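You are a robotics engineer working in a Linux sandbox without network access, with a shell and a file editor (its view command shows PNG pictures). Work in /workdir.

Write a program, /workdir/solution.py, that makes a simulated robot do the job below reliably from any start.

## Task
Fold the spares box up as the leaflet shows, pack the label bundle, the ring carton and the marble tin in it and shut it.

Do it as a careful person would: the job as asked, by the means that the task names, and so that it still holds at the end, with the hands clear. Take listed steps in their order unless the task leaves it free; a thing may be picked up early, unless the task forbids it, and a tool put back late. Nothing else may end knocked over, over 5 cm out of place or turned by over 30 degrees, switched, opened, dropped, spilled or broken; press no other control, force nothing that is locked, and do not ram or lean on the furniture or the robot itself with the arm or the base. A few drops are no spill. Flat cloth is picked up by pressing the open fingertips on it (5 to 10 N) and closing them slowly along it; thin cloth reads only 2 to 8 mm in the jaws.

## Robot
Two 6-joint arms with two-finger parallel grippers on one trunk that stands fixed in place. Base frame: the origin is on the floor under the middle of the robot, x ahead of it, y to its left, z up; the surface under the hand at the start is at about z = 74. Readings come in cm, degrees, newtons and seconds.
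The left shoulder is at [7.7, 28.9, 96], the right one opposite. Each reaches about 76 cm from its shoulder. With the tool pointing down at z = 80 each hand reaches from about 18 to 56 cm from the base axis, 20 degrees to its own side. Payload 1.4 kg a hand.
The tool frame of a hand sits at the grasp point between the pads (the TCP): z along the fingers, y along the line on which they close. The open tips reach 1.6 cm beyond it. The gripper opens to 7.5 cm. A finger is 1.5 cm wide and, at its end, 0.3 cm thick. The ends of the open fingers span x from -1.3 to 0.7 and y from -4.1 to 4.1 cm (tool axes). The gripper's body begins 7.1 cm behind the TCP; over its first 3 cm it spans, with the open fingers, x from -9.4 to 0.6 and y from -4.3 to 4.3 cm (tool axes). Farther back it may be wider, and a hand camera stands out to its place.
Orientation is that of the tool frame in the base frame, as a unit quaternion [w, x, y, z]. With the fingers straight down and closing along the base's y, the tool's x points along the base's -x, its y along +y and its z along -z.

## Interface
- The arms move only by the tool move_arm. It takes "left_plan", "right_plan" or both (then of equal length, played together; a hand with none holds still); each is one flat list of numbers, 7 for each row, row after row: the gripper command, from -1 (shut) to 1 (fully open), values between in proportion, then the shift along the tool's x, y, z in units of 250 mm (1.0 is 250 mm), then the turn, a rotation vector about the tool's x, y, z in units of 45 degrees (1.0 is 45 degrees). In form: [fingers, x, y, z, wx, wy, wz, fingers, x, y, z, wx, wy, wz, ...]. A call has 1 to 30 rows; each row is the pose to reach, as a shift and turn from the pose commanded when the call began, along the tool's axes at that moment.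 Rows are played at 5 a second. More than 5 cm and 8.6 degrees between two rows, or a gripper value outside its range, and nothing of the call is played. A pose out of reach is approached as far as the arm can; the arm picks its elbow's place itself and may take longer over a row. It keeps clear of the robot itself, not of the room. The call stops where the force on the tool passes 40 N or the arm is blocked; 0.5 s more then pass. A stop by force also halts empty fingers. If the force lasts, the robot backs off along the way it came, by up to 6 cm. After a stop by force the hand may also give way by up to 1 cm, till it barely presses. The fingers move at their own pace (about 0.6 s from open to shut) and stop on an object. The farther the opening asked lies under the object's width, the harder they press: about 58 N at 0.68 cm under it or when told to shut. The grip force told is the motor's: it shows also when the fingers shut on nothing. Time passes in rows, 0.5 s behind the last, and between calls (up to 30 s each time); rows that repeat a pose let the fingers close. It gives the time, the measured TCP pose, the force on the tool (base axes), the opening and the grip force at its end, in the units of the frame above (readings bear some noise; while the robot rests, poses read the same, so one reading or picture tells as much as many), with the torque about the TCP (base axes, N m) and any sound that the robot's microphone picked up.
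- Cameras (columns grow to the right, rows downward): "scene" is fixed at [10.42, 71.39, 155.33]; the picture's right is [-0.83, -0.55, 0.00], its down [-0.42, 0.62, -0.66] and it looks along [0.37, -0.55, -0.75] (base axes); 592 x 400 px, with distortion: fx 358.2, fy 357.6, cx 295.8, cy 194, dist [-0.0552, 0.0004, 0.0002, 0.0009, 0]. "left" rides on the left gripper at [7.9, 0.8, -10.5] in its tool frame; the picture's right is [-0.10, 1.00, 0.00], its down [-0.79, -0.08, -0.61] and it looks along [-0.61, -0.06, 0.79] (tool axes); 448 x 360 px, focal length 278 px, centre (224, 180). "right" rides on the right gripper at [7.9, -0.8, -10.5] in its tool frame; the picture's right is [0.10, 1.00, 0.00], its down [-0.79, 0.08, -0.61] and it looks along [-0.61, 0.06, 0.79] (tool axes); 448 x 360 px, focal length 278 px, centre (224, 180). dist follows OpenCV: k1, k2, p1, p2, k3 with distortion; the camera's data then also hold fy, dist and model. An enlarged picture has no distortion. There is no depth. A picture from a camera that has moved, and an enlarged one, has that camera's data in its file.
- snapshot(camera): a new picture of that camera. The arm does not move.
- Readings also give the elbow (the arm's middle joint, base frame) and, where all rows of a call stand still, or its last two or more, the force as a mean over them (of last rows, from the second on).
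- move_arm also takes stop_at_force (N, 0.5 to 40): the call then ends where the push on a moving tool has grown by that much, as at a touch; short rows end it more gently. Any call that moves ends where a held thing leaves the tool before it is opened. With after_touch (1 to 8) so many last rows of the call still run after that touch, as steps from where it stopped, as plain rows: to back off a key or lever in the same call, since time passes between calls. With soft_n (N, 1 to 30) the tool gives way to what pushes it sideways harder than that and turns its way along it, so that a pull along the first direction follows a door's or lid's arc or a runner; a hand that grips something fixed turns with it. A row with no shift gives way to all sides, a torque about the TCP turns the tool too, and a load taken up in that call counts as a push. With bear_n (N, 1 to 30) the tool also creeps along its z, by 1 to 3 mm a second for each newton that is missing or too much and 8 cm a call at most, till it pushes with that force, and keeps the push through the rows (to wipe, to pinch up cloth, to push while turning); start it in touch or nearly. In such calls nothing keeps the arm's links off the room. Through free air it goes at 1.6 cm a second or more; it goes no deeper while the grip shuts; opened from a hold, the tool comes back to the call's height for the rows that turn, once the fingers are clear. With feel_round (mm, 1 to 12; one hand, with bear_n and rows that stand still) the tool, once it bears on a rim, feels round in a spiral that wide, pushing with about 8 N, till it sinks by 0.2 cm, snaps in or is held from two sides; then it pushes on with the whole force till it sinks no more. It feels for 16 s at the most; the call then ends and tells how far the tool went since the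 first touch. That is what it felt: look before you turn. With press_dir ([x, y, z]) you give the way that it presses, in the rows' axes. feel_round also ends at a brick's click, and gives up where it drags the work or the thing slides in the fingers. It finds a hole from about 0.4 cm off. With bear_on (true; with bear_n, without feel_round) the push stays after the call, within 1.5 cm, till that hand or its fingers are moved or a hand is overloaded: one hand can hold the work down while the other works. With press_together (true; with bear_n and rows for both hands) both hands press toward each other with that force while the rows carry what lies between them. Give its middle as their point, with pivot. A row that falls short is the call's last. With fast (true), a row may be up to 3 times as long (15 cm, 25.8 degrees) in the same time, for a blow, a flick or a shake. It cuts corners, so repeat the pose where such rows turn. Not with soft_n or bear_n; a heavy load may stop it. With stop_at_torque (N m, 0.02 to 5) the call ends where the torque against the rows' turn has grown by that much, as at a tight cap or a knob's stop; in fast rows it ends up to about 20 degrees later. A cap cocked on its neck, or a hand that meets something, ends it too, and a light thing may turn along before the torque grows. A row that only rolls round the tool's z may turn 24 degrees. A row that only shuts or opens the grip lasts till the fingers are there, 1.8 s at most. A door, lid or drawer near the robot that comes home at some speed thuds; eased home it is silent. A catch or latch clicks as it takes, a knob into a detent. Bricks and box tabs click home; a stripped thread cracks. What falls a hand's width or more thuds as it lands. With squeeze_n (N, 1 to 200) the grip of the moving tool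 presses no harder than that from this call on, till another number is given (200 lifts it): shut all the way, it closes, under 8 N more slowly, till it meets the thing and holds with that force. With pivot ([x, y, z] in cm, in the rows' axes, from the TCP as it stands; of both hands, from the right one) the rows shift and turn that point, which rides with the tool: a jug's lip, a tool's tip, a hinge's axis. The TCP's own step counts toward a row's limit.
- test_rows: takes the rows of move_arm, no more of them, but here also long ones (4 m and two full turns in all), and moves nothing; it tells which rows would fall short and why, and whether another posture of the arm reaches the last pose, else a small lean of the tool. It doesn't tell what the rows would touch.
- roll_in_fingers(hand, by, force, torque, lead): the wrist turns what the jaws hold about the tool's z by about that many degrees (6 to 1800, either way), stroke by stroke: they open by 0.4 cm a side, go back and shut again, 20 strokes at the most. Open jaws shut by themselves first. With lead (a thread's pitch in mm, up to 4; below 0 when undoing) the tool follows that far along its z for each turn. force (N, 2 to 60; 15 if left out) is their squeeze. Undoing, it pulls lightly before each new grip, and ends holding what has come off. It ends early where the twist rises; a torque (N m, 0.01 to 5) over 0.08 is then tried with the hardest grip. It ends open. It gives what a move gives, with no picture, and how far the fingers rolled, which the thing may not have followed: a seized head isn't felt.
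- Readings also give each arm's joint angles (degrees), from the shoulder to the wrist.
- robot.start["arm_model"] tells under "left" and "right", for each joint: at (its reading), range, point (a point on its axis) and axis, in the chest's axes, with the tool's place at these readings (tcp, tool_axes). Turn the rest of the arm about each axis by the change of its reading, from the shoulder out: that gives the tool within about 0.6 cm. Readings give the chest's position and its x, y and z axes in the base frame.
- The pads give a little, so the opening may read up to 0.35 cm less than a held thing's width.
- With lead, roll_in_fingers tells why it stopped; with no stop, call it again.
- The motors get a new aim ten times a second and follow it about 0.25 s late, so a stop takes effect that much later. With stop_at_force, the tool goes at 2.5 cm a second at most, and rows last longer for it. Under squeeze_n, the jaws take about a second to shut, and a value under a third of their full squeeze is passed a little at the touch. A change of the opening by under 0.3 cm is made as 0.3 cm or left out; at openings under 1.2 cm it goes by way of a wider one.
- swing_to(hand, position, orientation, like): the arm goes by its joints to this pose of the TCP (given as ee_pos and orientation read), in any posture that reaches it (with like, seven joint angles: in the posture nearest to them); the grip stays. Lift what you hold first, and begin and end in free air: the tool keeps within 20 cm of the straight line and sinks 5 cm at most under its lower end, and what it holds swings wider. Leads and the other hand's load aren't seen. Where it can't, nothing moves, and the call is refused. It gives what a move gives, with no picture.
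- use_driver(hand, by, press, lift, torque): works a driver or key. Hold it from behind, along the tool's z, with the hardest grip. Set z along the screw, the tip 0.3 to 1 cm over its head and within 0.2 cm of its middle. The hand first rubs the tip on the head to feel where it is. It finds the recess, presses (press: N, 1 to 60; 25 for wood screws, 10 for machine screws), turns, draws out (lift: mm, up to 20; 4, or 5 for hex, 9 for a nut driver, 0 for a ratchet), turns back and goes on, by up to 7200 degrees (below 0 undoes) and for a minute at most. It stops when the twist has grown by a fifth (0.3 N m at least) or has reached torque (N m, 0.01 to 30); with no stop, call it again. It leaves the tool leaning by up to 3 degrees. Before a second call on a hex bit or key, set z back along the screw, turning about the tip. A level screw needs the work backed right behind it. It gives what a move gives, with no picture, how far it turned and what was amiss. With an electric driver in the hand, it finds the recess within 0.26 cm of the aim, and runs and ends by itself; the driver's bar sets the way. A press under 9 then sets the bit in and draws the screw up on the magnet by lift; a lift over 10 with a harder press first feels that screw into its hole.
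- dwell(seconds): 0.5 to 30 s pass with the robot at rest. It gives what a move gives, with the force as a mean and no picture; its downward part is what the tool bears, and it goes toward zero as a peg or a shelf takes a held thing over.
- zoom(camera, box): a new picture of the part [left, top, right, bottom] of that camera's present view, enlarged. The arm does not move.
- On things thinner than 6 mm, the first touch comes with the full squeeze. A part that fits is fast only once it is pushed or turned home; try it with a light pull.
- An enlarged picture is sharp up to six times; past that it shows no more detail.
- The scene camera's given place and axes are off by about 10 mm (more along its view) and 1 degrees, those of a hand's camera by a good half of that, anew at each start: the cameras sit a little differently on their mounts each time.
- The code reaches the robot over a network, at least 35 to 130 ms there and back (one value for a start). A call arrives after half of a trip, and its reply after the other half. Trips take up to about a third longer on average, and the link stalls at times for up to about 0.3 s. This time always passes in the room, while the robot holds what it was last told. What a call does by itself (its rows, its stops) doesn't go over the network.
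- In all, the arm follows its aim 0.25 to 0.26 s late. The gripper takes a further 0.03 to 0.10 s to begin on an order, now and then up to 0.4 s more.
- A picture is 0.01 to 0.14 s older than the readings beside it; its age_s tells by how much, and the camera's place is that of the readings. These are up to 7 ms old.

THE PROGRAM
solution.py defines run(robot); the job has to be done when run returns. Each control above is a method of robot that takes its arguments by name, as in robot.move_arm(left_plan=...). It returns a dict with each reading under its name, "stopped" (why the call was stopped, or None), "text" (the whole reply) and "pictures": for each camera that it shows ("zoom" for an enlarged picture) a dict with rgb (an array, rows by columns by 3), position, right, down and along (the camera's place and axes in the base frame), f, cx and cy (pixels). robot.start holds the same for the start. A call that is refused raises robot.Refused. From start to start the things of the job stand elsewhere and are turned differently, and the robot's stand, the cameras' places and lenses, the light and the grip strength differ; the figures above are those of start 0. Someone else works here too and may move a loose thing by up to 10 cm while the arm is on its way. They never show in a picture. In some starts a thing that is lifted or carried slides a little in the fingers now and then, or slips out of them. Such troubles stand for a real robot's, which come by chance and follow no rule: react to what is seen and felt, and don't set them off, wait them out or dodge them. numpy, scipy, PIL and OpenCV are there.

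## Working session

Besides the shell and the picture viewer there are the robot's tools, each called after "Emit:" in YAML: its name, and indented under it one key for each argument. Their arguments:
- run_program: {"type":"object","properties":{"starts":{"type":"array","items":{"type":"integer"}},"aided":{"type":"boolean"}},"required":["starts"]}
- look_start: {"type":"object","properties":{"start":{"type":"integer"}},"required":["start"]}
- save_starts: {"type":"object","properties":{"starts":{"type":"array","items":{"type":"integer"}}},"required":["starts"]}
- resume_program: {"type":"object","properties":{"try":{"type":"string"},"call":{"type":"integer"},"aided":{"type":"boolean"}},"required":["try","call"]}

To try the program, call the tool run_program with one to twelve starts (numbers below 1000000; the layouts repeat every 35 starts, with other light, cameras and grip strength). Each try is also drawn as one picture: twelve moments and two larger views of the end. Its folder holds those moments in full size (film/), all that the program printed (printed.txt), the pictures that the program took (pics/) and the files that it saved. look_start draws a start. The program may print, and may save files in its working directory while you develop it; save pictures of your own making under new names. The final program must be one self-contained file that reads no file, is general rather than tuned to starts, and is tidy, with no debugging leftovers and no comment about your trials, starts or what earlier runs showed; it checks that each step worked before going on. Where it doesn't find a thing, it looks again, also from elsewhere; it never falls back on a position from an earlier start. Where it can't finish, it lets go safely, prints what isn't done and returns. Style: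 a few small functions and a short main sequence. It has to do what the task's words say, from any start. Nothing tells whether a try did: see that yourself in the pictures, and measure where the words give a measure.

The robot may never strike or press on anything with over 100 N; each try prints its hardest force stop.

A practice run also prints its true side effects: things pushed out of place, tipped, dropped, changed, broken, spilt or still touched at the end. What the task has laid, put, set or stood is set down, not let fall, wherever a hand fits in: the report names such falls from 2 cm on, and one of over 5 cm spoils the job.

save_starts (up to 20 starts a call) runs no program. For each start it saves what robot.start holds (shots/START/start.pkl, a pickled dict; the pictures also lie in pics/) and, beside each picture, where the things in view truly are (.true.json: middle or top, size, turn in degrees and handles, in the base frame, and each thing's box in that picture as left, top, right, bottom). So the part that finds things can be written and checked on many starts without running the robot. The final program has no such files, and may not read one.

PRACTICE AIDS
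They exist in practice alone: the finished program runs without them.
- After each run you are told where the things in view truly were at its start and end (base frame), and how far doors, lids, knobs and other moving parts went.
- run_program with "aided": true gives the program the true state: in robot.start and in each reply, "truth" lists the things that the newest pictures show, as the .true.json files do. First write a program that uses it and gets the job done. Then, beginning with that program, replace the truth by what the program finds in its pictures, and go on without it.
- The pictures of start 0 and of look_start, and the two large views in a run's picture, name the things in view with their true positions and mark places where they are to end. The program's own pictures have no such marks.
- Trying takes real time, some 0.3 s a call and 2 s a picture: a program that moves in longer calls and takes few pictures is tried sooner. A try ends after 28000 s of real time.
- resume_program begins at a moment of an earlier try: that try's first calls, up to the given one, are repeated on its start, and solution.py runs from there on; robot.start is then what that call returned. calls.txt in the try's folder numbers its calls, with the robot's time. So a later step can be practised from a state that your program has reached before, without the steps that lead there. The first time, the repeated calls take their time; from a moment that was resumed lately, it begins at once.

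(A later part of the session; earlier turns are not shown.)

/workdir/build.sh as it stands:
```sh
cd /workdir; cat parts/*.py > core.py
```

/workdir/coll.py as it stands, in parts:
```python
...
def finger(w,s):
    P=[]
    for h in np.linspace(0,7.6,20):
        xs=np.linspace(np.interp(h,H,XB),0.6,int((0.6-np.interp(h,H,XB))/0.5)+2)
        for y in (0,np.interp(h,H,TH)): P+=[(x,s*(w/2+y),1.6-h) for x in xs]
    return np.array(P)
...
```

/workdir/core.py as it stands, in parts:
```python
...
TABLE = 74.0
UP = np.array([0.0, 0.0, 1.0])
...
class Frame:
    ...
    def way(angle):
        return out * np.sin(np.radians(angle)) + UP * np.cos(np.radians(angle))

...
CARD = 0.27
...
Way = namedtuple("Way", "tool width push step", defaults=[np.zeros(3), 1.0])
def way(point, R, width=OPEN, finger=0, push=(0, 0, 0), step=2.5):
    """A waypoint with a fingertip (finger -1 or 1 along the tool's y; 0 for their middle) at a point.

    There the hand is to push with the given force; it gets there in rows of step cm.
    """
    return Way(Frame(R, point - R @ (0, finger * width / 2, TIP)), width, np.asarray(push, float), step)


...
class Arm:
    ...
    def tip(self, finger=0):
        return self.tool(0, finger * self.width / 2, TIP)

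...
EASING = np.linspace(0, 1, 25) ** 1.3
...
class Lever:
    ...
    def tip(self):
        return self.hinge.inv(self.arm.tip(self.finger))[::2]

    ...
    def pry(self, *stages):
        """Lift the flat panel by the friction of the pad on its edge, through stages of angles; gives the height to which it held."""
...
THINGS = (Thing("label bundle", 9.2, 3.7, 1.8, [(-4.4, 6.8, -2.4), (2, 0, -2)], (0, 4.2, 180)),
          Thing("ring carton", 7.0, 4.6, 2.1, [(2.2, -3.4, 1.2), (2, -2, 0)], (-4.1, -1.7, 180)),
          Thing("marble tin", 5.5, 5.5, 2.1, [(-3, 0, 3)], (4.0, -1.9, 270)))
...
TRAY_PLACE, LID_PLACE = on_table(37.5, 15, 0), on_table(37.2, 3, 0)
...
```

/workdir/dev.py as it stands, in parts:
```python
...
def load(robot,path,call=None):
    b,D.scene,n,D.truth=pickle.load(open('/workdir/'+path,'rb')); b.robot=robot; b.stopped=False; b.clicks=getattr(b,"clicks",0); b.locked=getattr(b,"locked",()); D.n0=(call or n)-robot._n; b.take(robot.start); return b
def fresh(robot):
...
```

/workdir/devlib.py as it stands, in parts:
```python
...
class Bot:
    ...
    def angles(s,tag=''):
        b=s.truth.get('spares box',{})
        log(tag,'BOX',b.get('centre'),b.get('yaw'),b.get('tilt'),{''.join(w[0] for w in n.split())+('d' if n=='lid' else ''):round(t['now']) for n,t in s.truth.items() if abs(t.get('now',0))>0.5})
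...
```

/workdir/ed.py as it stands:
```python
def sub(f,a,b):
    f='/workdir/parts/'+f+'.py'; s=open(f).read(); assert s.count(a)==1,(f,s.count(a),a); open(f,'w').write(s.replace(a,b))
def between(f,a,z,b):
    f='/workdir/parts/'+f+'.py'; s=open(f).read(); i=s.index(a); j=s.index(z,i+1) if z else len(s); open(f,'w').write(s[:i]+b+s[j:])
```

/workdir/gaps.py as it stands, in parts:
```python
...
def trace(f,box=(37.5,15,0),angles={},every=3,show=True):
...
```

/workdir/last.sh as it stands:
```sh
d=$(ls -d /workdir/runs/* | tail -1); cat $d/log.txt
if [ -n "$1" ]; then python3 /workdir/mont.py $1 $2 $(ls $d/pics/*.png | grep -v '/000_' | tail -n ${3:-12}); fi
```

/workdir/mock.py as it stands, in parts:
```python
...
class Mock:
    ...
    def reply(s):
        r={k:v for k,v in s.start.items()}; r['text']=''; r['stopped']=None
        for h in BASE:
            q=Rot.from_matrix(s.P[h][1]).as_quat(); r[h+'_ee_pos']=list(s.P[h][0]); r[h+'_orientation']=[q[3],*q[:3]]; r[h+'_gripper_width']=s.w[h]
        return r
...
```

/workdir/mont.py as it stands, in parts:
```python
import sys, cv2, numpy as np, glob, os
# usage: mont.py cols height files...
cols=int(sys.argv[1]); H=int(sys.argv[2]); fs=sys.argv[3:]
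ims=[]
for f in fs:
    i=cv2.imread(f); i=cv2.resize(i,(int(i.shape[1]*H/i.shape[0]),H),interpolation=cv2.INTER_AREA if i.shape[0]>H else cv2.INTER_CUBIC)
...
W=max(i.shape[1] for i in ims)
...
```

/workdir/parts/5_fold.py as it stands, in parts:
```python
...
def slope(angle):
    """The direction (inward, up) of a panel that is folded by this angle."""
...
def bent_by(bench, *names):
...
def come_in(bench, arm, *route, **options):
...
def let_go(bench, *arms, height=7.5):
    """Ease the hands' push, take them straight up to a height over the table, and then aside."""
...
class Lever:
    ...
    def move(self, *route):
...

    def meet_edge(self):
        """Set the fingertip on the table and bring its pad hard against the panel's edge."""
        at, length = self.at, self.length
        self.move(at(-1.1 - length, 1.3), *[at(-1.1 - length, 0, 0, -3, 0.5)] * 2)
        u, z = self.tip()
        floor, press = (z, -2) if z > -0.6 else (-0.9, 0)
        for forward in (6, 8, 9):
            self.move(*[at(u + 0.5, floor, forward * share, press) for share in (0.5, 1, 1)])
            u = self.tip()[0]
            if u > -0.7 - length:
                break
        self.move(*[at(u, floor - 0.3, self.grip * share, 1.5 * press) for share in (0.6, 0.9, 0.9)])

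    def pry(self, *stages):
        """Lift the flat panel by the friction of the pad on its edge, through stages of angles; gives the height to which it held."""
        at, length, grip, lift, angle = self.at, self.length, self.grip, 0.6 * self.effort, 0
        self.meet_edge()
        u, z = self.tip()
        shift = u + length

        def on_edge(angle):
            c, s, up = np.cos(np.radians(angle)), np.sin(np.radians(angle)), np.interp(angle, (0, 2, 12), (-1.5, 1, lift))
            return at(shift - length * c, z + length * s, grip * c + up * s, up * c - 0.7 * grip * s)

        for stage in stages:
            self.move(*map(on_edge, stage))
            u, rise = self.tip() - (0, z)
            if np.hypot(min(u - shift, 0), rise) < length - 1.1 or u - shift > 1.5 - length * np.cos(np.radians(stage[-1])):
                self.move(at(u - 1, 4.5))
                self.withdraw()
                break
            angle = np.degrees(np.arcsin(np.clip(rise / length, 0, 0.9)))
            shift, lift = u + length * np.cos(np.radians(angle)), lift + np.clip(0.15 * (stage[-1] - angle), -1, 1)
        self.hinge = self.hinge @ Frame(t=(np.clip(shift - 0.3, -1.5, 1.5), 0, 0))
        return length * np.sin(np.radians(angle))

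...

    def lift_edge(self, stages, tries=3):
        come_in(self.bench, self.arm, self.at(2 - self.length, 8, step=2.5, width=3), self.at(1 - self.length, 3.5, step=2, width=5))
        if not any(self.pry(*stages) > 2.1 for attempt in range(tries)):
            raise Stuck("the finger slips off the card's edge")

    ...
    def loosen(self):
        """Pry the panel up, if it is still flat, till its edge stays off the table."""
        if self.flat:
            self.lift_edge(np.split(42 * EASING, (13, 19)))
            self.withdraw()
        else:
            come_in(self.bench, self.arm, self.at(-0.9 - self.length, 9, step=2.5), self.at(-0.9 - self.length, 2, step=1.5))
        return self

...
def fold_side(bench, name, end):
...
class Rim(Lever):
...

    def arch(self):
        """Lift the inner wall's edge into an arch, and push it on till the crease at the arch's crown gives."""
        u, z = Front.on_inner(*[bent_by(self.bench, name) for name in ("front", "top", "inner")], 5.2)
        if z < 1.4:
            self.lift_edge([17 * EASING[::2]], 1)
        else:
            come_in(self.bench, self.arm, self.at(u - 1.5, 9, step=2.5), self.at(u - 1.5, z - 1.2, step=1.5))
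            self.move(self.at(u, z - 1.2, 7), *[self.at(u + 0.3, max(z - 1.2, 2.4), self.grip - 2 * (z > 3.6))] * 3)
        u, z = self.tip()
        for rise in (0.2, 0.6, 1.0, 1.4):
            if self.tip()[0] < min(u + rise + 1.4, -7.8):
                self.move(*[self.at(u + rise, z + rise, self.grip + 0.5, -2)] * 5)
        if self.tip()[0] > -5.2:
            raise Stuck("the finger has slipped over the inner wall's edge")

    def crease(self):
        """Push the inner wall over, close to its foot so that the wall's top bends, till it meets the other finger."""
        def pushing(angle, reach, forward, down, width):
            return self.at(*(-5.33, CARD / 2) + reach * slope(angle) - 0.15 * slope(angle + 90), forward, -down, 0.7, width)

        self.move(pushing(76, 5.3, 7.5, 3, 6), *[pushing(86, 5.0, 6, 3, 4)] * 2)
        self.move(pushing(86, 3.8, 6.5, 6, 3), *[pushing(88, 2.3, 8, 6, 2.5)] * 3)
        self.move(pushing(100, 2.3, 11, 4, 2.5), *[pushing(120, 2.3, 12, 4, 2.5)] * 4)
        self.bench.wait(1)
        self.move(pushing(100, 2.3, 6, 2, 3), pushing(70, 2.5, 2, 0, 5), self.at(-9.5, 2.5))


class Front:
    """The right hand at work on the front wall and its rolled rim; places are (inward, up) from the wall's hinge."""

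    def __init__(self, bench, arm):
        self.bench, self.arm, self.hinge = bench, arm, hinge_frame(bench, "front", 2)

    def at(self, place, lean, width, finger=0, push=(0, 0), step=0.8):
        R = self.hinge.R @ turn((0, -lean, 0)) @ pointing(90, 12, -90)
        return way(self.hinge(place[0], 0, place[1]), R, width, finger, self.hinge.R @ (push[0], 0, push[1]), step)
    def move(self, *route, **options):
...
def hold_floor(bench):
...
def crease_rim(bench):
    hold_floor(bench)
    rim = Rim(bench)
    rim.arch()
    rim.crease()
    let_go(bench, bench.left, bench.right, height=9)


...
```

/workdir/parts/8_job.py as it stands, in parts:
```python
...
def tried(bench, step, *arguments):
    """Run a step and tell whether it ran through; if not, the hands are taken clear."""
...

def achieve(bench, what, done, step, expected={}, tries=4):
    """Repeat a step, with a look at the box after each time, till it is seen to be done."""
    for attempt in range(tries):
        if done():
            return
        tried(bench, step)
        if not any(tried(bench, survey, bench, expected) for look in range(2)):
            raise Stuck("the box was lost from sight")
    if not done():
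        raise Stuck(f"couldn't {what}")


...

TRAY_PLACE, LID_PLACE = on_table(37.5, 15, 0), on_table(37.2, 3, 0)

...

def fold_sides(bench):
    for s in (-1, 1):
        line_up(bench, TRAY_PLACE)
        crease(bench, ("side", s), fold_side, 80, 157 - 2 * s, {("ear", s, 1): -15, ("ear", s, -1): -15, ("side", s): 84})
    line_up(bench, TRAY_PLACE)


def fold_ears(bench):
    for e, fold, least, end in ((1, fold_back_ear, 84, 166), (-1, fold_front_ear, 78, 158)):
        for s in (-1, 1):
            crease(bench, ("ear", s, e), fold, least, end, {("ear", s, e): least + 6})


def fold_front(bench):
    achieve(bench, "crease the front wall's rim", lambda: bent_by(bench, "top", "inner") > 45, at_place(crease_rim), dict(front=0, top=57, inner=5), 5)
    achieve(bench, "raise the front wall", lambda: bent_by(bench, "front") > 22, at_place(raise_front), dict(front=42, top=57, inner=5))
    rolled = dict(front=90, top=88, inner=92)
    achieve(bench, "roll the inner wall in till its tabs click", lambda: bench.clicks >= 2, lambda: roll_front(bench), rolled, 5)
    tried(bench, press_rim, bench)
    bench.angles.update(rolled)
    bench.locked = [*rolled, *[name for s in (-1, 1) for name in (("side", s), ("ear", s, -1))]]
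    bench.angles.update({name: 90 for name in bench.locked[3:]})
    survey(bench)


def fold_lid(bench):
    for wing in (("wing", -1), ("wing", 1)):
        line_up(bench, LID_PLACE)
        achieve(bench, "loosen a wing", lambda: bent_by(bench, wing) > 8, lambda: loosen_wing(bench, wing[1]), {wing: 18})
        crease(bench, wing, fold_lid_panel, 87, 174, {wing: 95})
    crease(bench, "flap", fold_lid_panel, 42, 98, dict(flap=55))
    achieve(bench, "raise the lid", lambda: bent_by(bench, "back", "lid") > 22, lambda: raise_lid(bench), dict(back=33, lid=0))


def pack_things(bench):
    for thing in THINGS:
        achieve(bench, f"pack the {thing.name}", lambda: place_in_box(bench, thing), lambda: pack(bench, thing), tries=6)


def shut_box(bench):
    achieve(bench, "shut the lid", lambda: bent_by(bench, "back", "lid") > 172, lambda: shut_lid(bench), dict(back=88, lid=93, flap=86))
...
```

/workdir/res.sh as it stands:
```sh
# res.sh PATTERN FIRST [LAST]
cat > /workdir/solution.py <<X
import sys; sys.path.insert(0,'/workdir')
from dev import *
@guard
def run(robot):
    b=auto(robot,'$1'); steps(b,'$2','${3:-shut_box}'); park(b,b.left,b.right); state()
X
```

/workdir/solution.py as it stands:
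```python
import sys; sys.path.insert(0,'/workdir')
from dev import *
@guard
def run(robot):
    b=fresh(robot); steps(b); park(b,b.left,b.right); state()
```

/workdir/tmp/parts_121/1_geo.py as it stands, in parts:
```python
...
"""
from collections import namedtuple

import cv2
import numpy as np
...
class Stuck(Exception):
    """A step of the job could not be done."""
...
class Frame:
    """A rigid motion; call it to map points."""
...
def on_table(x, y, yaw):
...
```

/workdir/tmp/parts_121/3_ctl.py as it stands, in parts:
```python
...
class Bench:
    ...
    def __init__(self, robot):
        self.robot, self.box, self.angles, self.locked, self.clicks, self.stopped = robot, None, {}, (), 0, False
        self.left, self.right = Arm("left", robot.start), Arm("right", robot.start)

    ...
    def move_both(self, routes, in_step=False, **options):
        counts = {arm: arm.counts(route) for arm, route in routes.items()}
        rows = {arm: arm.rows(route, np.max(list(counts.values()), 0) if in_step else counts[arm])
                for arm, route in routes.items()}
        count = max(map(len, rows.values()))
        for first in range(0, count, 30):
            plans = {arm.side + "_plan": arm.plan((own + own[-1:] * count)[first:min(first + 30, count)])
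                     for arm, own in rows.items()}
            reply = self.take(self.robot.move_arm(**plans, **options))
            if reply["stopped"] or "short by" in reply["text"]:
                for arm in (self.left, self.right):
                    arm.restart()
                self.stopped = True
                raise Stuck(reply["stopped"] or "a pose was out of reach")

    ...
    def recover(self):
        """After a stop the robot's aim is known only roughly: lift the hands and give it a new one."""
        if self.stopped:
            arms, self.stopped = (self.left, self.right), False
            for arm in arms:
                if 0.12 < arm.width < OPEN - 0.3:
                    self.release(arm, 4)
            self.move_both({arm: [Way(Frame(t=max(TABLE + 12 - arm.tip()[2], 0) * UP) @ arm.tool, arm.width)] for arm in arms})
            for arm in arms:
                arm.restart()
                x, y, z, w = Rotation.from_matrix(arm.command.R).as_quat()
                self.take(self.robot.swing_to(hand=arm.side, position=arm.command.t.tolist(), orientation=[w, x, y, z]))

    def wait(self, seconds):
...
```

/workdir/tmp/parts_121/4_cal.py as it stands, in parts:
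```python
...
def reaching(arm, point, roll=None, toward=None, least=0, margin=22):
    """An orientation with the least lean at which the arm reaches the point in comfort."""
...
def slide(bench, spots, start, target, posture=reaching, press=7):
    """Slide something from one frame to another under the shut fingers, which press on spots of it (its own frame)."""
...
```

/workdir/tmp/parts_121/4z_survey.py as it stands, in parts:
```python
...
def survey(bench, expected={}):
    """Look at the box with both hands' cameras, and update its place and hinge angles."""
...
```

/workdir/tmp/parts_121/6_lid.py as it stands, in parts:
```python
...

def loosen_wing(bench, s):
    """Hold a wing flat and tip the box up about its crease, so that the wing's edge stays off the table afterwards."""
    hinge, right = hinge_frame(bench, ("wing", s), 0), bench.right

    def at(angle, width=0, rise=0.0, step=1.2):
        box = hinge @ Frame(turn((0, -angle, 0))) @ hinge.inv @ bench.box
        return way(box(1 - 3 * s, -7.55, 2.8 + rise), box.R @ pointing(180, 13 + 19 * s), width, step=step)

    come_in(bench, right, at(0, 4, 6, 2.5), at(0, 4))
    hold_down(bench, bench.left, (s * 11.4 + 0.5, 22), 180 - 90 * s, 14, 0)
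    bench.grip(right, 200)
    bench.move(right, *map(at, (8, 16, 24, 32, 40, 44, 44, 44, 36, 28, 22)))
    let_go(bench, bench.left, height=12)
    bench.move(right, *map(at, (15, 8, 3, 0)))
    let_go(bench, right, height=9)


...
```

```bash
cd /workdir; cat > e2.py <<'E'
from ed import *
between('8_job','def achieve(','TRAY_PLACE, LID_PLACE','''def achieve(bench, what, done, step, expected={}, place=None, tries=4):
    """Repeat a step, with the box at a place and a look at it after each time, till it is seen to be done."""
    for attempt in range(tries):
        if done():
            return
        if place:
            tried(bench, line_up, bench, place)
        guess = expected if tried(bench, step, bench) else {name: bent_by(bench, name) for name in expected}
        if not any(tried(bench, survey, bench, guess) for look in range(2)):
            raise Stuck("the box was lost from sight")
    if not done():
        raise Stuck(f"couldn't {what}")


def crease(bench, name, fold, least, end, expected, place):
    """Fold a panel so far that it stays at the angle least or more; each time a little farther."""
    def step(bench):
        nonlocal end
        rest = bent_by(bench, name)
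        end = min(end + (least + 3 - rest) * 1.5 * (rest > least - 20), 178)
        fold(bench, name, end)

    achieve(bench, f"fold the {name if isinstance(name, str) else name[0]}", lambda: bent_by(bench, name) >= least, step, expected, place, 5)


def line_up(bench, target):
    """Slide the box to where the next step needs it, unless it lies there."""
    def step(bench):
        spots = {bench.left: (0, 24, 0), bench.right: (0, 0 if bent_by(bench, "front", "top", "inner") > 15 else -12, 0)}
        slide(bench, spots, bench.box, target)
        bench.box = target
        let_go(bench, bench.left, bench.right)

    achieve(bench, "slide the box into place", lambda: np.linalg.norm((bench.box.t - target.t) * (1, 0.5, 0)) < 1.3
            and abs(bench.box.yaw - target.yaw) < 4.5, step, tries=3)


''')
between('8_job','def fold_sides(','STEPS = ','''def fold_sides(bench):
    for s in (-1, 1):
        crease(bench, ("side", s), fold_side, 80, 157 - 2 * s, {("ear", s, 1): -15, ("ear", s, -1): -15, ("side", s): 84}, TRAY_PLACE)


def fold_ears(bench):
    for e, fold, least, end in ((1, fold_back_ear, 84, 166), (-1, fold_front_ear, 78, 158)):
        for s in (-1, 1):
            crease(bench, ("ear", s, e), fold, least, end, {("ear", s, e): least + 6}, TRAY_PLACE)


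def fold_front(bench):
    achieve(bench, "crease the front wall's rim", lambda: bent_by(bench, "top", "inner") > 45, crease_rim, dict(front=0, top=57, inner=5), TRAY_PLACE, 6)
    achieve(bench, "raise the front wall", lambda: bent_by(bench, "front") > 22, raise_front, dict(front=42, top=57, inner=5), TRAY_PLACE)
    rolled = dict(front=90, top=88, inner=92)
    achieve(bench, "roll the inner wall in till its tabs click", lambda: bench.clicks >= 2, roll_front, rolled, TRAY_PLACE, 6)
    tried(bench, press_rim, bench)
    bench.angles.update(rolled)
    bench.locked = [*rolled, *[name for s in (-1, 1) for name in (("side", s), ("ear", s, -1))]]
    bench.angles.update({name: 90 for name in bench.locked[3:]})
    survey(bench)


def fold_lid(bench):
    line_up(bench, LID_PLACE)
    for wing in (("wing", -1), ("wing", 1)):
        if wing[1] > 0 or table_under_near_wing(bench):
            tried(bench, achieve, bench, "loosen a wing", lambda: bent_by(bench, wing) > 8, partial(loosen_wing, s=wing[1]), {wing: 18}, LID_PLACE, 3)
        crease(bench, wing, fold_lid_panel, 87, 174, {wing: 95}, LID_PLACE)
    crease(bench, "flap", fold_lid_panel, 42, 98, dict(flap=55), LID_PLACE)
    achieve(bench, "raise the lid", lambda: bent_by(bench, "back", "lid") > 22, raise_lid, dict(back=33, lid=0))


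def pack_things(bench):
    for thing in THINGS:
        achieve(bench, f"pack the {thing.name}", partial(place_in_box, bench, thing), partial(pack, thing=thing), tries=6)


def shut_box(bench):
    achieve(bench, "shut the lid", lambda: bent_by(bench, "back", "lid") > 172, shut_lid, dict(back=88, lid=93, flap=86))


''')
sub('8_job',"on_table(37.5, 15, 0), on_table(37.2, 3, 0)","on_table(37.5, 14.6, 1), on_table(37.2, 3, 0)")
sub('1_geo',"from collections import namedtuple\n","from collections import namedtuple\nfrom functools import partial\n")
sub('6_lid','def loosen_wing(','''def table_under_near_wing(bench):
    """Feel, beside the near wing, whether the table reaches so far."""
    point = bench.box(-12.4, 11, 0)
    R = reaching(bench.left, point, bench.box.yaw + 270)
    come_in(bench, bench.left, way(point + 9 * UP, R, 0), way(point + UP, R, 0), *[way(point - 1.5 * UP, R, 0, push=-2 * UP, step=0.6)] * 2)
    found = bench.left.tip()[2] > TABLE - 1.4
    let_go(bench, bench.left, height=9)
    return found


def loosen_wing(''')
sub('6_lid',"(s * 11.4 + 0.5, 22), 180 - 90 * s, 14, 0)","(s * 10.7 + 0.3, 22), 180 - 90 * s, 16, 0)")
sub('5_fold','''    def meet_edge(self):
        """Set the fingertip on the table and bring its pad hard against the panel's edge."""
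        at, length = self.at, self.length
        self.move(at(-1.1 - length, 1.3), *[at(-1.1 - length, 0, 0, -3, 0.5)] * 2)
        u, z = self.tip()
        floor, press = (z, -2) if z > -0.6 else (-0.9, 0)
''','''    def meet_edge(self, gap):
        """Set the fingertip on the table, or below the panel if that overhangs, and bring its pad hard against the edge."""
        at, length = self.at, self.length
        self.move(at(-gap - length, 1.3), *[at(-gap - length, 0, 0, -3, 0.5)] * 2)
        u, z = self.tip()
        floor, press, self.lean = (z, -2, 8) if z > -0.6 else (-0.9, 0, 14)
''')
sub('5_fold',"def pry(self, *stages):","def pry(self, stages, gap):")
sub('5_fold',"        self.meet_edge()\n","        self.meet_edge(gap)\n")
sub('5_fold',"        self.hinge = self.hinge @ Frame(t=(np.clip(shift - 0.3, -1.5, 1.5), 0, 0))\n","        self.hinge, self.lean = self.hinge @ Frame(t=(np.clip(shift - 0.3, -1.5, 1.5), 0, 0)), 8\n")
sub('5_fold',"def lift_edge(self, stages, tries=3):","def lift_edge(self, stages, gaps=(1.1, 0.5, 0.9)):")
sub('5_fold',"self.pry(*stages) > 2.1 for attempt in range(tries)","self.pry(stages, gap) > 2.1 for gap in gaps")
sub('5_fold',"self.lift_edge([17 * EASING[::2]], 1)","self.lift_edge([17 * EASING[::2]], [1.1])")
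sub('5_fold',"self.at(2 - self.length, 8, step=2.5, width=3)","self.at(2 - self.length, 7.5, step=2.5, width=3)")
sub('3_ctl','''                self.stopped = True
                raise Stuck(reply["stopped"] or "a pose was out of reach")''','''                self.stopped = reply["stopped"] or ("the arms would meet" if "other arm" in reply["text"] else "a pose was out of reach")
                raise Stuck(self.stopped)''')
sub('3_ctl','''            arms, self.stopped = (self.left, self.right), False
''','''            arms, apart, self.stopped = (self.left, self.right), "arms would meet" in self.stopped, None
            if apart:
                self.move_both({arm: [Way(Frame(t=(0, y, 2)) @ arm.tool, arm.width)] for arm, y in zip(arms, (3, -4))})
''')
sub('3_ctl',"robot, None, {}, (), 0, False","robot, None, {}, (), 0, None")
E
python3 e2.py; sh build.sh; sed -i 's/b.stopped=False/b.stopped=None/' dev.py; cat > t34.py <<'E'
from gaps import *
T=(37.5,14.6,1)
trace(lambda b: fold_side(b,('side',-1),159),T)
trace(lambda b: fold_side(b,('side',-1),159),(36.5,16.5,-3))
def rim(b):
    hold_floor(b); r=Rim(b); r.move(r.at(-8,5,13.5,-2)); r.crease(); let_go(b,b.left,b.right,height=9)
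for f in (crease_rim,rim,raise_front): trace(f,T)
trace(crease_rim,T,dict(top=25))
trace(roll_front,T,dict(front=42,top=57,inner=5))
trace(table_under_near_wing,(37.2,3,0))
E
python3 t34.py
```

```text
pry:4.4fw/2.6/16.9uw pry:4.3fw/2.6/16.9uw pry:4.2fw/2.6/17.0uw
lift_ed:5.2fw/9.2/14.5uw meet_ed:7.3fw/8.4/14.6uw meet_ed:6.8fw/6.2/15.2uf pry:3.5fw/3.0/14.8uw pry:3.3fw/2.9/14.8uw pry:3.2fw/2.9/14.9uw withdra:4.3fw/5.7/14.4uw fold:5.0fw/6.1/15.3uw




seat_ta:4.3ww/2.8/18.1ww seat_ta:4.3ww/2.8/18.1ww
table_u:12.2wb/9.5/29.5fw!1 table_u:13.3wf/13.6/30.3fw!1 let_go:12.0wb/9.1/29.2fw!1
```

```bash
cd /workdir; python3 -c "
from ed import *
sub('6_lid','point, bench.box.yaw + 270)','point, bench.box.yaw + 245)')"; sh build.sh; sh res.sh '114_*/ck_fold_ears.pkl' fold_front fold_front
```

```text
(no output)
```

Emit:
resume_program:
  try: "114_start17"
  call: 163
  aided: true

```text
start 17: the program ran to its end; ended at 545 s after 65 calls; force stops 0; side effects: none; picture: runs/122_start17/film.png
truly, at the start (base frame, cm): spares box middle [37.7, 15.2, 74.1], turned -9.0 degrees; label bundle middle [38.2, -11.5, 74.9], turned -142.0 degrees; spares box inside top [37.8, 15.3, 74.3], turned -9.0 degrees; ring carton middle [27.7, -28.0, 75.0], turned -120.0 degrees; marble tin middle [27.5, -10.7, 75.0], turned -42.0 degrees; spares box back wall middle [39.4, 25.6, 74.1], turned to 0.0 degrees (shut 90.0, open 0.0); spares box left side middle [25.1, 17.2, 74.1], turned to 0.0 degrees (shut 90.0, open 0.0); spares box front wall middle [36.1, 4.7, 74.1], turned to -0.0 degrees (shut 90.0, open 0.0); spares box left back ear middle [26.7, 27.5, 74.1], turned to 0.0 degrees (shut 90.0, open 0.0); spares box wall top middle [35.6, 1.8,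 74.1], turned to -0.0 degrees (shut 90.0, open 0.0); spares box right side middle [50.4, 13.2, 74.1], turned to 0.0 degrees (shut 90.0, open 0.0); spares box left front ear middle [23.4, 6.8, 74.1], turned to -0.0 degrees (shut 90.0, open 0.0); spares box inner wall middle [35.1, -1.1, 74.1], turned to 0.0 degrees (shut 90.0, open 0.0); spares box right back ear middle [52.0, 23.6, 74.1], turned to 0.0 degrees (shut 90.0, open 0.0); spares box right front ear middle [48.7, 2.8, 74.1], turned to -0.0 degrees (shut 90.0, open 0.0); spares box lid middle [40.9, 35.6, 74.1], turned to 0.0 degrees (shut 90.0, open 0.0)
truly, at the end (base frame, cm): spares box middle [38.0, 15.9, 74.2], turned 1.0 degrees; label bundle middle [38.2, -11.5, 74.9], turned -142.0 degrees; spares box inside top [38.0, 16.0, 74.3], turned 1.0 degrees; ring carton middle [27.7, -28.0, 75.0], turned -120.0 degrees; marble tin middle [27.5, -10.7, 75.0], turned -42.0 degrees; spares box inner wall middle [38.4, 0.7, 76.8], turned to 4.2 degrees (shut 90.0, open 0.0); spares box wall top middle [38.3, 2.4, 74.4], turned to 50.6 degrees (shut 90.0, open 0.0); spares box left front ear middle [30.5, 7.8, 77.2], turned to 83.2 degrees (shut 90.0, open 0.0); spares box right front ear middle [45.8, 8.3, 77.2], turned to 86.9 degrees (shut 90.0, open 0.0); spares box lid middle [37.4, 36.5, 74.2], turned to -0.0 degrees (shut 90.0, open 0.0); spares box front wall middle [38.2, 5.3, 74.2], turned to 0.0 degrees (shut 90.0, open 0.0); spares box back wall middle [37.7, 26.4, 74.2], turned to 0.0 degrees (shut 90.0, open 0.0); spares box left back ear middle [30.1, 23.3, 77.2], turned to 89.3 degrees (shut 90.0, open 0.0); spares box right back ear middle [45.4, 23.5, 77.2], turned to 93.2 degrees (shut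 90.0, open 0.0); spares box lid flap middle [37.2, 46.1, 74.2], turned to 0.0 degrees (shut 90.0, open 0.0); spares box left lid wing middle [25.7, 36.5, 74.2], turned to 0.1 degrees (shut 90.0, open 0.0)
truly, parts that move: spares box back wall turns from 90 (shut) to 0 (open) degrees: 0 at the start, -0.1 to 0 on the way, 0 at the end; spares box left side turns from 90 (shut) to 0 (open) degrees: 0 at the start, 0 to 148 on the way, 81.5 at the end; spares box front wall turns from 90 (shut) to 0 (open) degrees: -0 at the start, -0 to 5.5 on the way, 0 at the end; spares box left back ear turns from 90 (shut) to 0 (open) degrees: 0 at the start, -31.9 to 162 on the way, 89.3 at the end; spares box wall top turns from 90 (shut) to 0 (open) degrees: -0 at the start, -0 to 85 on the way, 50.6 at the end; spares box right side turns from 90 (shut) to 0 (open) degrees: 0 at the start, 0 to 143.3 on the way, 82.1 at the end; spares box left front ear turns from 90 (shut) to 0 (open) degrees: -0 at the start, -31.9 to 151.4 on the way, 83.2 at the end; spares box inner wall turns from 90 (shut) to 0 (open) degrees: 0 at the start, 0 to 17.2 on the way, 4.2 at the end
A step was broken off: the finger has slipped over the inner wall's edge
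A step was broken off: the finger has slipped over the inner wall's edge
A step was broken off: the finger has slipped over the inner wall's edge
A step was broken off: the finger has slipped over the inner wall's edge
A step was broken off: the finger has slipped over the inner wall's edge
```

```bash
cd /workdir; ./last.sh | grep -v -E "let_go|recover" | cut -c1-150
```

```text
loaded 114_start17/ck_fold_ears.pkl 2.20
165 come_in l -3.5,1.7,0.2 e-1.0,0.2,-0.1 F-3,7,23 w0.0 [38.1,15.4 2] 
166 come_in r -2.5,-15.6,3.4 e-0.5,0.0,-0.4 F-1,-0,1 w5.0 
167 meet_edge r -2.6,-16.7,0.2 e-0.6,-0.2,-0.3 F-1,1,7 w7.5 
168 meet_edge r -2.4,-15.1,0.4 e-0.4,1.0,0.2 F-4,-7,4 w7.5 
169 meet_edge r -2.5,-14.9,0.3 e-0.5,0.3,0.4 F-3,-12,6 w7.5 
170 pry r -2.4,-14.0,3.9 e-0.4,0.4,0.3 F-0,-12,1 w7.5 iw=13 wt=13 fw=6
171 arch r -2.4,-13.2,4.4 e-0.4,0.6,0.3 F-3,-14,6 w7.5 iw=16 wt=30 fw=-0
172 arch r -2.4,-9.1,6.7 e-0.4,4.3,2.2 F-2,-4,3 w7.5 wt=78
173 crease r -1.8,-7.8,5.1 e0.2,3.4,-0.3 F-1,-1,1 w4.0 iw=3 wt=49
174 crease r -1.8,-8.2,1.7 e0.2,3.5,-0.9 F1,1,2 w2.6 
175 crease r -2.1,-4.2,3.3 e-0.1,6.3,1.0 F-4,-5,-0 w2.6 
wait 
177 crease r -1.8,-12.4,2.9 e0.2,0.8,-0.2 F4,4,-1 w7.5 iw=2 wt=33
181 survey m538 38.0,14.9,2.0 s-=82(+4) front=-0(+4) e-+=90(-1) top=37(-13) s+=82(+1) e--=84(+0) inner=2(+3) e++=93(-0) e+-=87(-1)
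183 come_in l -3.7,1.6,0.2 e-1.2,0.1,-0.1 F-2,4,22 w0.0 
184 come_in r -2.4,-15.8,2.8 e-0.4,0.1,-0.2 F0,-1,1 w7.5 
185 arch r -1.9,-9.4,4.9 e0.1,4.8,1.9 F-3,-5,1 w7.5 iw=8 fw=3 wt=85
NOTE broken off
189 survey m607 37.8,18.0,-0.0 front=1(+15) top=51(-33) inner=5(+10)
190 slide l -0.6,23.9,-0.1 e-0.6,-0.1,-0.1 F1,-1,7 w0.0 r -0.6,-0.7,0.4 e-0.6,-0.7,0.4 F-0,-1,10 w0.0 
191 slide l -0.7,20.2,-0.0 e-0.0,-0.3,0.1 F3,6,6 w0.0 r -0.4,-3.9,0.3 e-0.1,-0.4,-0.0 F2,6,6 w0.0 [38.0,16.0 2] 
192 slide l -0.7,20.2,8.0 e0.0,-0.0,-0.0 F0,0,-2 w0.0 r -0.1,-3.5,8.4 e0.3,0.4,0.0 F0,1,-2 w0.0 
196 survey m687 37.8,15.5,1.0 front=1(+15) top=50(-31) inner=5(+10)
198 come_in l -3.1,1.6,0.2 e-0.6,0.1,-0.1 F-2,5,22 w0.0 
199 come_in r -2.1,-14.5,5.0 e-0.1,0.2,-0.3 F0,1,1 w7.5 
200 arch r -1.6,-6.8,7.3 e0.4,6.1,2.0 F-4,-3,-0 w7.5 
NOTE broken off
204 survey m713 37.8,15.5,1.0 front=0(+16) top=51(-32) inner=4(+11)
206 come_in l -3.2,1.5,0.2 e-0.7,0.0,-0.1 F-2,5,21 w0.0 
207 come_in r -2.3,-14.8,5.0 e-0.3,-0.0,-0.3 F0,0,1 w7.5 
208 arch r -2.2,-6.9,7.6 e-0.2,6.0,2.3 F-4,-4,1 w7.5 
NOTE broken off
212 survey m701 38.0,15.5,1.0 front=0(+16) top=51(-32) inner=4(+11)
214 come_in l -3.3,1.8,0.2 e-0.8,0.3,-0.1 F0,5,22 w0.0 [38.0,15.9 2] 
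215 come_in r -2.5,-14.6,5.2 e-0.5,0.1,-0.1 F0,0,0 w7.5 [38.0,15.9 1] 
216 arch r -2.0,-6.6,7.4 e0.0,6.4,2.1 F-2,-1,1 w7.5 
NOTE broken off
220 survey m712 38.0,15.5,1.0 front=0(+16) top=51(-40) inner=4(+19)
222 come_in l -3.3,1.6,0.2 e-0.8,0.1,-0.1 F-2,6,22 w0.0 
223 come_in r -2.6,-14.7,5.0 e-0.6,0.1,-0.2 F1,-0,1 w7.5 
224 arch r -2.0,-6.9,7.4 e0.0,6.1,2.2 F-3,-2,1 w7.5 
NOTE broken off
228 survey m718 38.0,15.5,1.0 front=0(+9) top=51(-22) inner=4(+10)
run:5 steps:156 fold_front:1599 achieve:1539 Stuck("couldn't crease the front wall's rim")
```

```bash
cd /workdir; cat > e3.py <<'E'
from ed import *
between('5_fold','    def arch(self):','class Front:','''    def arch(self):
        """Lift the inner wall's edge into an arch, and push it on till the crease at the arch's crown gives."""
        self.lift_edge([17 * EASING[::2]], [1.1])
        u, z = self.tip()
        for rise in (0.2, 0.6, 1.0, 1.4):
            self.move(*[self.at(u + rise, z + rise, self.grip + 0.5, -2)] * 5)
            if self.tip()[0] > u + rise + 1.5:
                break
        u, z = self.tip()
        self.move(self.at(u - 0.5, z), self.at(u - 2, 7.5, step=1.5))

    def stand(self):
        """Stand the loosened inner wall up, with its edge well up on the finger's pad."""
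        self.move(self.at(-12.5, 7.5, step=2), self.at(-12.5, 0.3, step=1.5), *[self.at(-9.3, 0.3, 3)] * 2)
        u = self.tip()[0]
        for rise in (0, 0.8, 1.6, 2.3, 2.9):
            self.move(*[self.at(min(u, -9.3) + 0.35 * rise, 0.3 + rise, 12, step=0.4)] * 3)
            if self.tip()[0] > -7.4:
                break
        if self.tip()[0] > -4.4:
            raise Stuck("the finger has slipped over the inner wall's edge")

    def crease(self):
        """Push the inner wall over, close to its foot so that the wall's top bends, till it meets the other finger."""
        def pushing(angle, reach, forward, down, width):
            return self.at(*(-5.33, CARD / 2) + reach * slope(angle) - 0.15 * slope(angle + 90), forward, -down, 0.7, width)

        self.move(*[pushing(88, 2.3, 8, 5, 2.5)] * 3)
        self.move(pushing(100, 2.3, 11, 4, 2.5), *[pushing(120, 2.3, 12, 4, 2.5)] * 4)
        self.bench.wait(1)
        self.move(pushing(100, 2.3, 6, 2, 3), pushing(70, 2.5, 2, 0, 5), self.at(-9.5, 2.5))


''')
sub('5_fold','''    rim.arch()
    rim.crease()
''','''    come_in(bench, bench.right, rim.at(-11, 7.5, step=2.5))
    if bent_by(bench, "top", "inner") < 17:
        rim.arch()
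    rim.stand()
    rim.crease()
''')
sub('5_fold','''        come_in(self.bench, self.arm, self.at(2 - self.length, 7.5, step=2.5, width=3), self.at(1 - self.length, 3.5, step=2, width=5))
''','')
sub('5_fold','''        if self.flat:
''','''        if self.flat:
            come_in(self.bench, self.arm, self.at(2 - self.length, 7.5, step=2.5, width=3), self.at(1 - self.length, 3.5, step=2, width=5))
''')
sub('8_job',"crease_rim, dict(front=0, top=57, inner=5)","crease_rim, dict(top=60)")
sub('8_job',"raise_front, dict(front=42, top=57, inner=5)","raise_front, dict(front=42, top=60)")
E
python3 e3.py; sh build.sh
```

```text
(no output)
```

Emit:
resume_program:
  try: "114_start17"
  call: 163
  aided: true

```text
start 17: the program ran to its end; ended at 624 s after 106 calls; force stops 1, the hardest at 40 N; side effects: sp box flap is still touched; sp box left dust is still touched; picture: runs/123_start17/film.png
truly, at the start (base frame, cm): spares box middle [37.7, 15.2, 74.1], turned -9.0 degrees; label bundle middle [38.2, -11.5, 74.9], turned -142.0 degrees; spares box inside top [37.8, 15.3, 74.3], turned -9.0 degrees; ring carton middle [27.7, -28.0, 75.0], turned -120.0 degrees; marble tin middle [27.5, -10.7, 75.0], turned -42.0 degrees; spares box back wall middle [39.4, 25.6, 74.1], turned to 0.0 degrees (shut 90.0, open 0.0); spares box left side middle [25.1, 17.2, 74.1], turned to 0.0 degrees (shut 90.0, open 0.0); spares box front wall middle [36.1, 4.7, 74.1], turned to -0.0 degrees (shut 90.0, open 0.0); spares box left back ear middle [26.7, 27.5, 74.1], turned to 0.0 degrees (shut 90.0, open 0.0); spares box wall top middle [35.6, 1.8, 74.1], turned to -0.0 degrees (shut 90.0, open 0.0); spares box right side middle [50.4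, 13.2, 74.1], turned to 0.0 degrees (shut 90.0, open 0.0); spares box left front ear middle [23.4, 6.8, 74.1], turned to -0.0 degrees (shut 90.0, open 0.0); spares box inner wall middle [35.1, -1.1, 74.1], turned to 0.0 degrees (shut 90.0, open 0.0); spares box right back ear middle [52.0, 23.6, 74.1], turned to 0.0 degrees (shut 90.0, open 0.0); spares box right front ear middle [48.7, 2.8, 74.1], turned to -0.0 degrees (shut 90.0, open 0.0); spares box lid middle [40.9, 35.6, 74.1], turned to 0.0 degrees (shut 90.0, open 0.0)
truly, at the end (base frame, cm): spares box middle [34.8, 7.1, 79.4], turned 77.0 degrees; label bundle middle [38.2, -11.5, 74.9], turned -142.0 degrees; spares box inside top [34.6, 7.2, 79.5], turned 77.0 degrees; ring carton middle [27.7, -28.0, 75.0], turned -120.0 degrees; marble tin middle [27.5, -10.7, 75.0], turned -42.0 degrees; spares box inner wall middle [42.4, 4.3, 88.2], turned to 71.0 degrees (shut 90.0, open 0.0); spares box left front ear middle [39.5, -2.2, 83.6], turned to 83.6 degrees (shut 90.0, open 0.0); spares box wall top middle [44.5, 4.0, 86.6], turned to 16.8 degrees (shut 90.0, open 0.0); spares box front wall middle [43.3, 4.6, 83.9], turned to 45.3 degrees (shut 90.0, open 0.0); spares box left side middle [31.6, -3.0, 80.8], turned to 84.5 degrees (shut 90.0, open 0.0); spares box right front ear middle [42.8, 12.4, 85.3], turned to 86.2 degrees (shut 90.0, open 0.0); spares box left back ear middle [25.1, 1.7, 79.3], turned to 88.6 degrees (shut 90.0, open 0.0); spares box right side middle [36.4, 17.2, 83.1], turned to 81.9 degrees (shut 90.0, open 0.0); spares box right back ear middle [28.7, 16.2, 81.1], turned to 92.4 degrees (shut 90.0, open 0.0); spares box back wall middle [25.0, 9.8, 76.4], turned to -3.8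 degrees (shut 90.0, open 0.0); filling nozzle middle [40.9, 53.0, 76.5], turned -90.0 degrees
truly, parts that move: spares box back wall turns from 90 (shut) to 0 (open) degrees: 0 at the start, -3.8 to 1.4 on the way, -3.8 at the end; spares box left side turns from 90 (shut) to 0 (open) degrees: 0 at the start, 0 to 87.8 on the way, 84.5 at the end; spares box front wall turns from 90 (shut) to 0 (open) degrees: -0 at the start, -0 to 91.4 on the way, 45.3 at the end; spares box left back ear turns from 90 (shut) to 0 (open) degrees: 0 at the start, 0 to 89.6 on the way, 88.6 at the end; spares box wall top turns from 90 (shut) to 0 (open) degrees: -0 at the start, -0 to 59.4 on the way, 16.8 at the end; spares box right side turns from 90 (shut) to 0 (open) degrees: 0 at the start, 0 to 87.8 on the way, 81.9 at the end; spares box left front ear turns from 90 (shut) to 0 (open) degrees: -0 at the start, -0 to 100 on the way, 83.6 at the end; spares box inner wall turns from 90 (shut) to 0 (open) degrees: 0 at the start, 0 to 123.4 on the way, 71 at the end
A step was broken off: stopped in row 2 (left hand): the force on the tool passed its limit at 40 N (the readings are from after the stop); the commanded pose is now the measured one
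A step was broken off: the box isn't made out in the pictures
A step was broken off: the box isn't made out in the pictures
```

```bash
cd /workdir; ./last.sh | grep -v -E "let_go|recover" | cut -c1-150
```

```text
loaded 114_start17/ck_fold_ears.pkl 2.31
165 come_in l -3.7,1.7,0.2 e-1.2,0.2,-0.1 F-3,7,23 w0.0 [38.1,15.4 2] 
166 come_in r -2.4,-15.3,7.6 e-0.4,-0.1,-0.4 F-4,-2,-2 w7.5 
167 meet_edge r -2.4,-16.7,0.2 e-0.4,-0.2,-0.3 F-1,0,7 w7.5 
168 meet_edge r -2.4,-15.2,0.4 e-0.4,1.0,0.2 F-3,-6,4 w7.5 
169 meet_edge r -2.4,-14.9,0.3 e-0.4,0.3,0.4 F-4,-14,5 w7.5 
170 pry r -2.3,-13.9,4.1 e-0.3,0.5,0.5 F-0,-12,2 w7.5 iw=14 wt=15 fw=5
171 arch r -2.4,-12.8,4.8 e-0.4,0.9,0.5 F-1,-14,6 w7.5 iw=23 wt=29 fw=-0
172 arch r -2.4,-7.8,6.6 e-0.4,5.4,1.9 F-3,-4,2 w7.5 iw=74 fw=4 wt=37
173 arch r -2.1,-9.9,8.1 e-0.1,-0.2,0.0 F3,3,-1 w7.5 iw=38 fw=1 wt=15
174 stand r -1.8,-11.6,1.0 e0.2,1.2,0.2 F-4,-4,1 w7.5 wt=18 iw=44
175 stand r -2.1,-10.1,1.3 e-0.1,2.8,0.5 F1,-6,2 w7.5 iw=53 wt=23
176 crease r -2.0,-12.1,1.8 e-0.0,-0.5,-0.8 F-4,-11,1 w2.6 [38.2,15.4 2] iw=47 wt=26 fw=13
177 crease r -2.1,-12.0,1.5 e-0.1,-1.6,-0.9 F-2,-18,2 w2.7 iw=50 wt=27 fw=10
wait 
179 crease r -1.9,-12.9,2.9 e0.1,0.1,-0.2 F5,4,0 w7.5 iw=38 wt=17 fw=2
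183 survey m701 38.2,15.1,2.0 s-=82(+2) e-+=90(-1) top=17(+41) s+=82(+2) e--=84(-0) inner=38(-44) e++=93(+1) e+-=87(-0)
185 come_in l -3.5,1.6,0.2 e-1.0,0.1,-0.1 F-1,7,24 w0.0 
186 come_in r -2.0,-16.7,0.4 e-0.0,0.2,-0.1 F-1,-1,2 w0.0 [38.2,15.5 2] 
187 raise_wal r -2.2,-14.2,0.2 e-0.2,-0.5,-0.3 F-3,-10,4 w0.0 iw=39 fw=-0
188 raise_wal r -2.1,-13.0,3.4 e-0.1,-1.6,-0.8 F-4,-12,1 w0.0 wt=20 fw=32
189 raise_wal r -2.1,-8.0,6.0 e-0.1,1.0,1.1 F-2,-5,2 w0.0 fw=90 lfe=92 rfe=92
190 raise_wal r -2.0,-17.9,4.3 e0.0,-0.0,-0.4 F2,1,-3 w0.0 wt=17 fw=44 lfe=84 rfe=87
194 survey m717 38.2,14.9,2.0 front=44(-4) top=17(+41) inner=38(-40)
196 come_in l -3.4,1.7,0.2 e-0.9,0.2,-0.1 F-1,5,22 w0.0 
197 come_in r -2.3,-9.8,3.2 e-0.3,-0.2,-0.4 F-1,-1,1 w7.5 
198 stand_wal r -2.1,-6.0,6.8 e-0.1,0.3,-0.2 F2,-2,-2 w7.5 fw=81 lfe=88 ls=80
199 stand_wal r -2.1,-5.7,7.1 e-0.1,0.1,-0.2 F1,-3,-0 w7.5 [38.2,15.4 2] fw=89 lfe=89 rfe=89
200 stand_wal r -2.2,-6.0,6.9 e-0.2,0.3,0.1 F1,-3,2 w6.1 iw=38 fw=91 lfe=95 rfe=96
201 roll r -2.2,-6.0,4.5 e-0.2,0.0,-0.6 F-2,-2,3 w5.4 wt=28 iw=65 fw=90 lfe=92 rfe=92
202 roll r -2.1,-6.1,4.0 e-0.1,-0.1,-0.5 F-3,-3,6 w5.1 iw=76 fw=91 lfe=94 rfe=94
203 roll r -2.2,-6.1,4.6 e-0.2,-0.0,-0.7 F3,2,1 w5.4 iw=65 fw=88 lfe=89 rfe=89
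204 roll r -2.2,-6.2,3.5 e-0.2,-0.2,-0.3 F-3,-3,9 w4.8 wt=30 iw=85 fw=91 lfe=93 ls=82 rfe=93
205 roll r -2.2,-6.1,3.2 e-0.2,0.2,0.3 F-3,-3,10 w4.2 iw=92
206 roll r -2.2,-6.5,2.9 e-0.2,0.2,0.7 F-2,-4,10 w3.4 iw=106 fw=89 lfe=89 ls=84 rfe=89 rs=84
207 roll r -2.0,-6.9,2.8 e-0.0,0.5,1.1 F-3,-3,7 w2.5 iw=113 wt=34 ls=85 rs=85
208 seat_tabs r -1.9,-6.6,0.2 e0.1,0.2,0.0 F-2,-3,5 w2.9 iw=120 ls=87 rs=87
209 seat_tabs r -1.8,-7.6,0.4 e0.2,-0.0,-0.2 F3,5,-2 w0.8 fw=91 iw=123 wt=56 ls=88 rs=88
210 seat_tabs r -2.0,-7.6,0.3 e0.0,-0.1,-0.3 F-4,-7,-1 w0.9 iw=121 wt=59
211 seat_tabs r -1.9,-7.6,0.3 e0.1,-0.1,-0.3 F-3,-4,1 w0.9 [38.3,15.4 2] 
212 seat_tabs r -1.9,-7.5,0.9 e0.1,0.4,0.1 F4,4,-1 w7.5 fw=54 iw=70 wt=31 lfe=84 ls=85 rfe=87 rs=82
213 seat_tabs r -2.0,-7.9,10.8 e0.0,-0.0,-0.2 F1,0,-1 w7.5 fw=52
217 survey m575 38.2,14.8,2.0 front=52(+1) top=31(-9) inner=70(+9)
219 come_in l -3.6,1.5,0.2 e-1.1,0.0,-0.1 F-2,5,22 w0.0 
220 come_in r -2.3,-8.4,4.3 e-0.3,-0.2,-0.4 F-3,-2,0 w7.5 
221 stand_wal r -2.4,-5.6,7.6 e-0.4,0.7,0.5 F1,-1,-0 w7.5 fw=88 ls=83 lfe=89 rfe=90
222 stand_wal r -2.3,-5.5,7.7 e-0.3,0.3,0.4 F-0,-4,4 w7.5 fw=91 lfe=94 rfe=94
223 stand_wal r -2.4,-6.0,7.1 e-0.4,0.3,0.3 F-0,-4,2 w6.1 lfe=100 rfe=98
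224 roll r -2.1,-5.6,5.4 e-0.1,0.4,0.3 F-4,-6,2 w5.3 lfe=94 rfe=94
225 roll r -2.0,-5.5,5.0 e-0.0,0.4,0.5 F-2,-6,1 w5.0 
226 roll r -2.0,-5.8,5.5 e-0.0,0.2,0.2 F3,-0,-1 w5.3 fw=89 lfe=90 rfe=91
227 roll r -2.1,-5.6,4.0 e-0.1,0.4,0.2 F-3,-5,3 w4.8 iw=77 wt=33 fw=90 lfe=93 rfe=93
228 roll r -2.0,-6.1,3.3 e-0.0,0.2,0.4 F-2,-3,8 w4.1 iw=91 wt=30
229 roll r -2.0,-6.5,2.8 e-0.0,0.2,0.6 F-3,-2,9 w3.3 iw=104 wt=32 fw=89 lfe=89 ls=84 rfe=89 rs=84
230 roll r -1.9,-7.0,2.7 e0.1,0.5,1.0 F-2,-1,8 w2.3 iw=112 wt=38 ls=85 rs=85
231 seat_tabs r -2.0,-6.6,0.2 e-0.0,0.2,-0.0 F-3,-3,4 w2.9 [38.3,15.3 2] iw=111 wt=44 ls=87 rs=87
232 seat_tabs r -1.9,-7.6,0.4 e0.1,-0.1,-0.2 F4,6,-2 w0.8 fw=90 iw=122 wt=57 ls=88 rs=88
233 seat_tabs r -2.0,-7.6,0.3 e-0.0,-0.1,-0.3 F-5,-7,1 w0.9 iw=120 wt=59
234 seat_tabs r -2.0,-7.6,0.4 e0.0,-0.1,-0.2 F-0,-2,-4 w0.9 
235 seat_tabs r -2.2,-7.6,0.6 e-0.2,0.3,-0.2 F2,3,-2 w7.5 fw=52 iw=71 wt=32 lfe=84 ls=85 rfe=87 rs=82
236 seat_tabs r -1.8,-7.9,10.9 e0.2,-0.0,-0.1 F1,-0,-1 w7.5 
240 survey m668 38.2,14.7,1.0 front=52(+1) top=32(-4) inner=71(+6)
242 come_in l -3.4,1.7,0.2 e-0.9,0.2,-0.1 F-2,6,23 w0.0 
243 come_in r -2.3,-8.4,4.3 e-0.3,-0.2,-0.4 F-3,-4,1 w7.5 
244 stand_wal r -2.5,-5.8,7.1 e-0.5,0.5,0.0 F1,-2,-1 w7.5 fw=85 lfe=89 ls=83 rfe=89
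245 stand_wal r -2.5,-5.6,7.3 e-0.5,0.2,-0.0 F-1,-2,0 w7.5 fw=90 lfe=92 rfe=93
246 stand_wal r -2.5,-6.0,7.0 e-0.5,0.3,0.2 F-0,-3,2 w6.1 fw=91 lfe=97 rfe=96
247 roll r -2.4,-5.6,5.7 e-0.4,0.4,0.6 F-5,-8,3 w5.3 lfe=98 rfe=97
248 roll r -2.3,-5.5,5.2 e-0.3,0.5,0.7 F-4,-8,3 w5.0 
249 roll r -2.3,-5.9,5.2 e-0.3,0.2,-0.2 F4,-1,-2 w5.3 [38.3,15.2 2] fw=88 lfe=89 rfe=89
250 roll r -2.3,-5.6,4.3 e-0.3,0.4,0.5 F-4,-7,3 w4.8 iw=72 fw=91 lfe=94 rfe=94
251 roll r -2.3,-6.1,3.0 e-0.3,0.1,0.0 F-1,-3,6 w4.1 iw=97 wt=30 fw=88 lfe=89 rfe=89
252 roll r -2.3,-6.6,2.6 e-0.3,0.0,0.4 F-1,-3,10 w3.0 iw=109 wt=34 ls=85 rs=84
253 roll r -2.1,-7.1,2.5 e-0.1,0.3,0.8 F-2,-2,6 w2.2 iw=113 wt=41 ls=86 rs=86
254 seat_tabs r -2.2,-6.6,0.1 e-0.2,0.2,-0.1 F-2,-5,5 w3.0 iw=109 wt=46
STUCK stopped in row 2 (left hand): the force on the tool passed its limit at 40 N (the readings are from after the stop); the commanded pose is now t
256 release r -1.9,-7.0,0.5 e0.3,0.3,0.2 F-1,-1,-1 w4.9 [38.5,14.4 2] fw=82 iw=87 wt=37 ls=87 rs=87
NOTE broken off
  pic [34.0,6.9 76 T31] iw=92 wt=17 fw=45 lfe=84 rfe=86 ls=85 rs=82 bw=1
264 release r 0.1,-12.6,17.6 e-0.2,0.1,0.2 F-1,-1,-2 w7.5 [34.7,7.1 77 T17] iw=71 lbe=89 rbe=92 bw=-4
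NOTE broken off
NOTE broken off
run:5 steps:156 fold_front:1611 achieve:1546 Stuck('the box was lost from sight')
```

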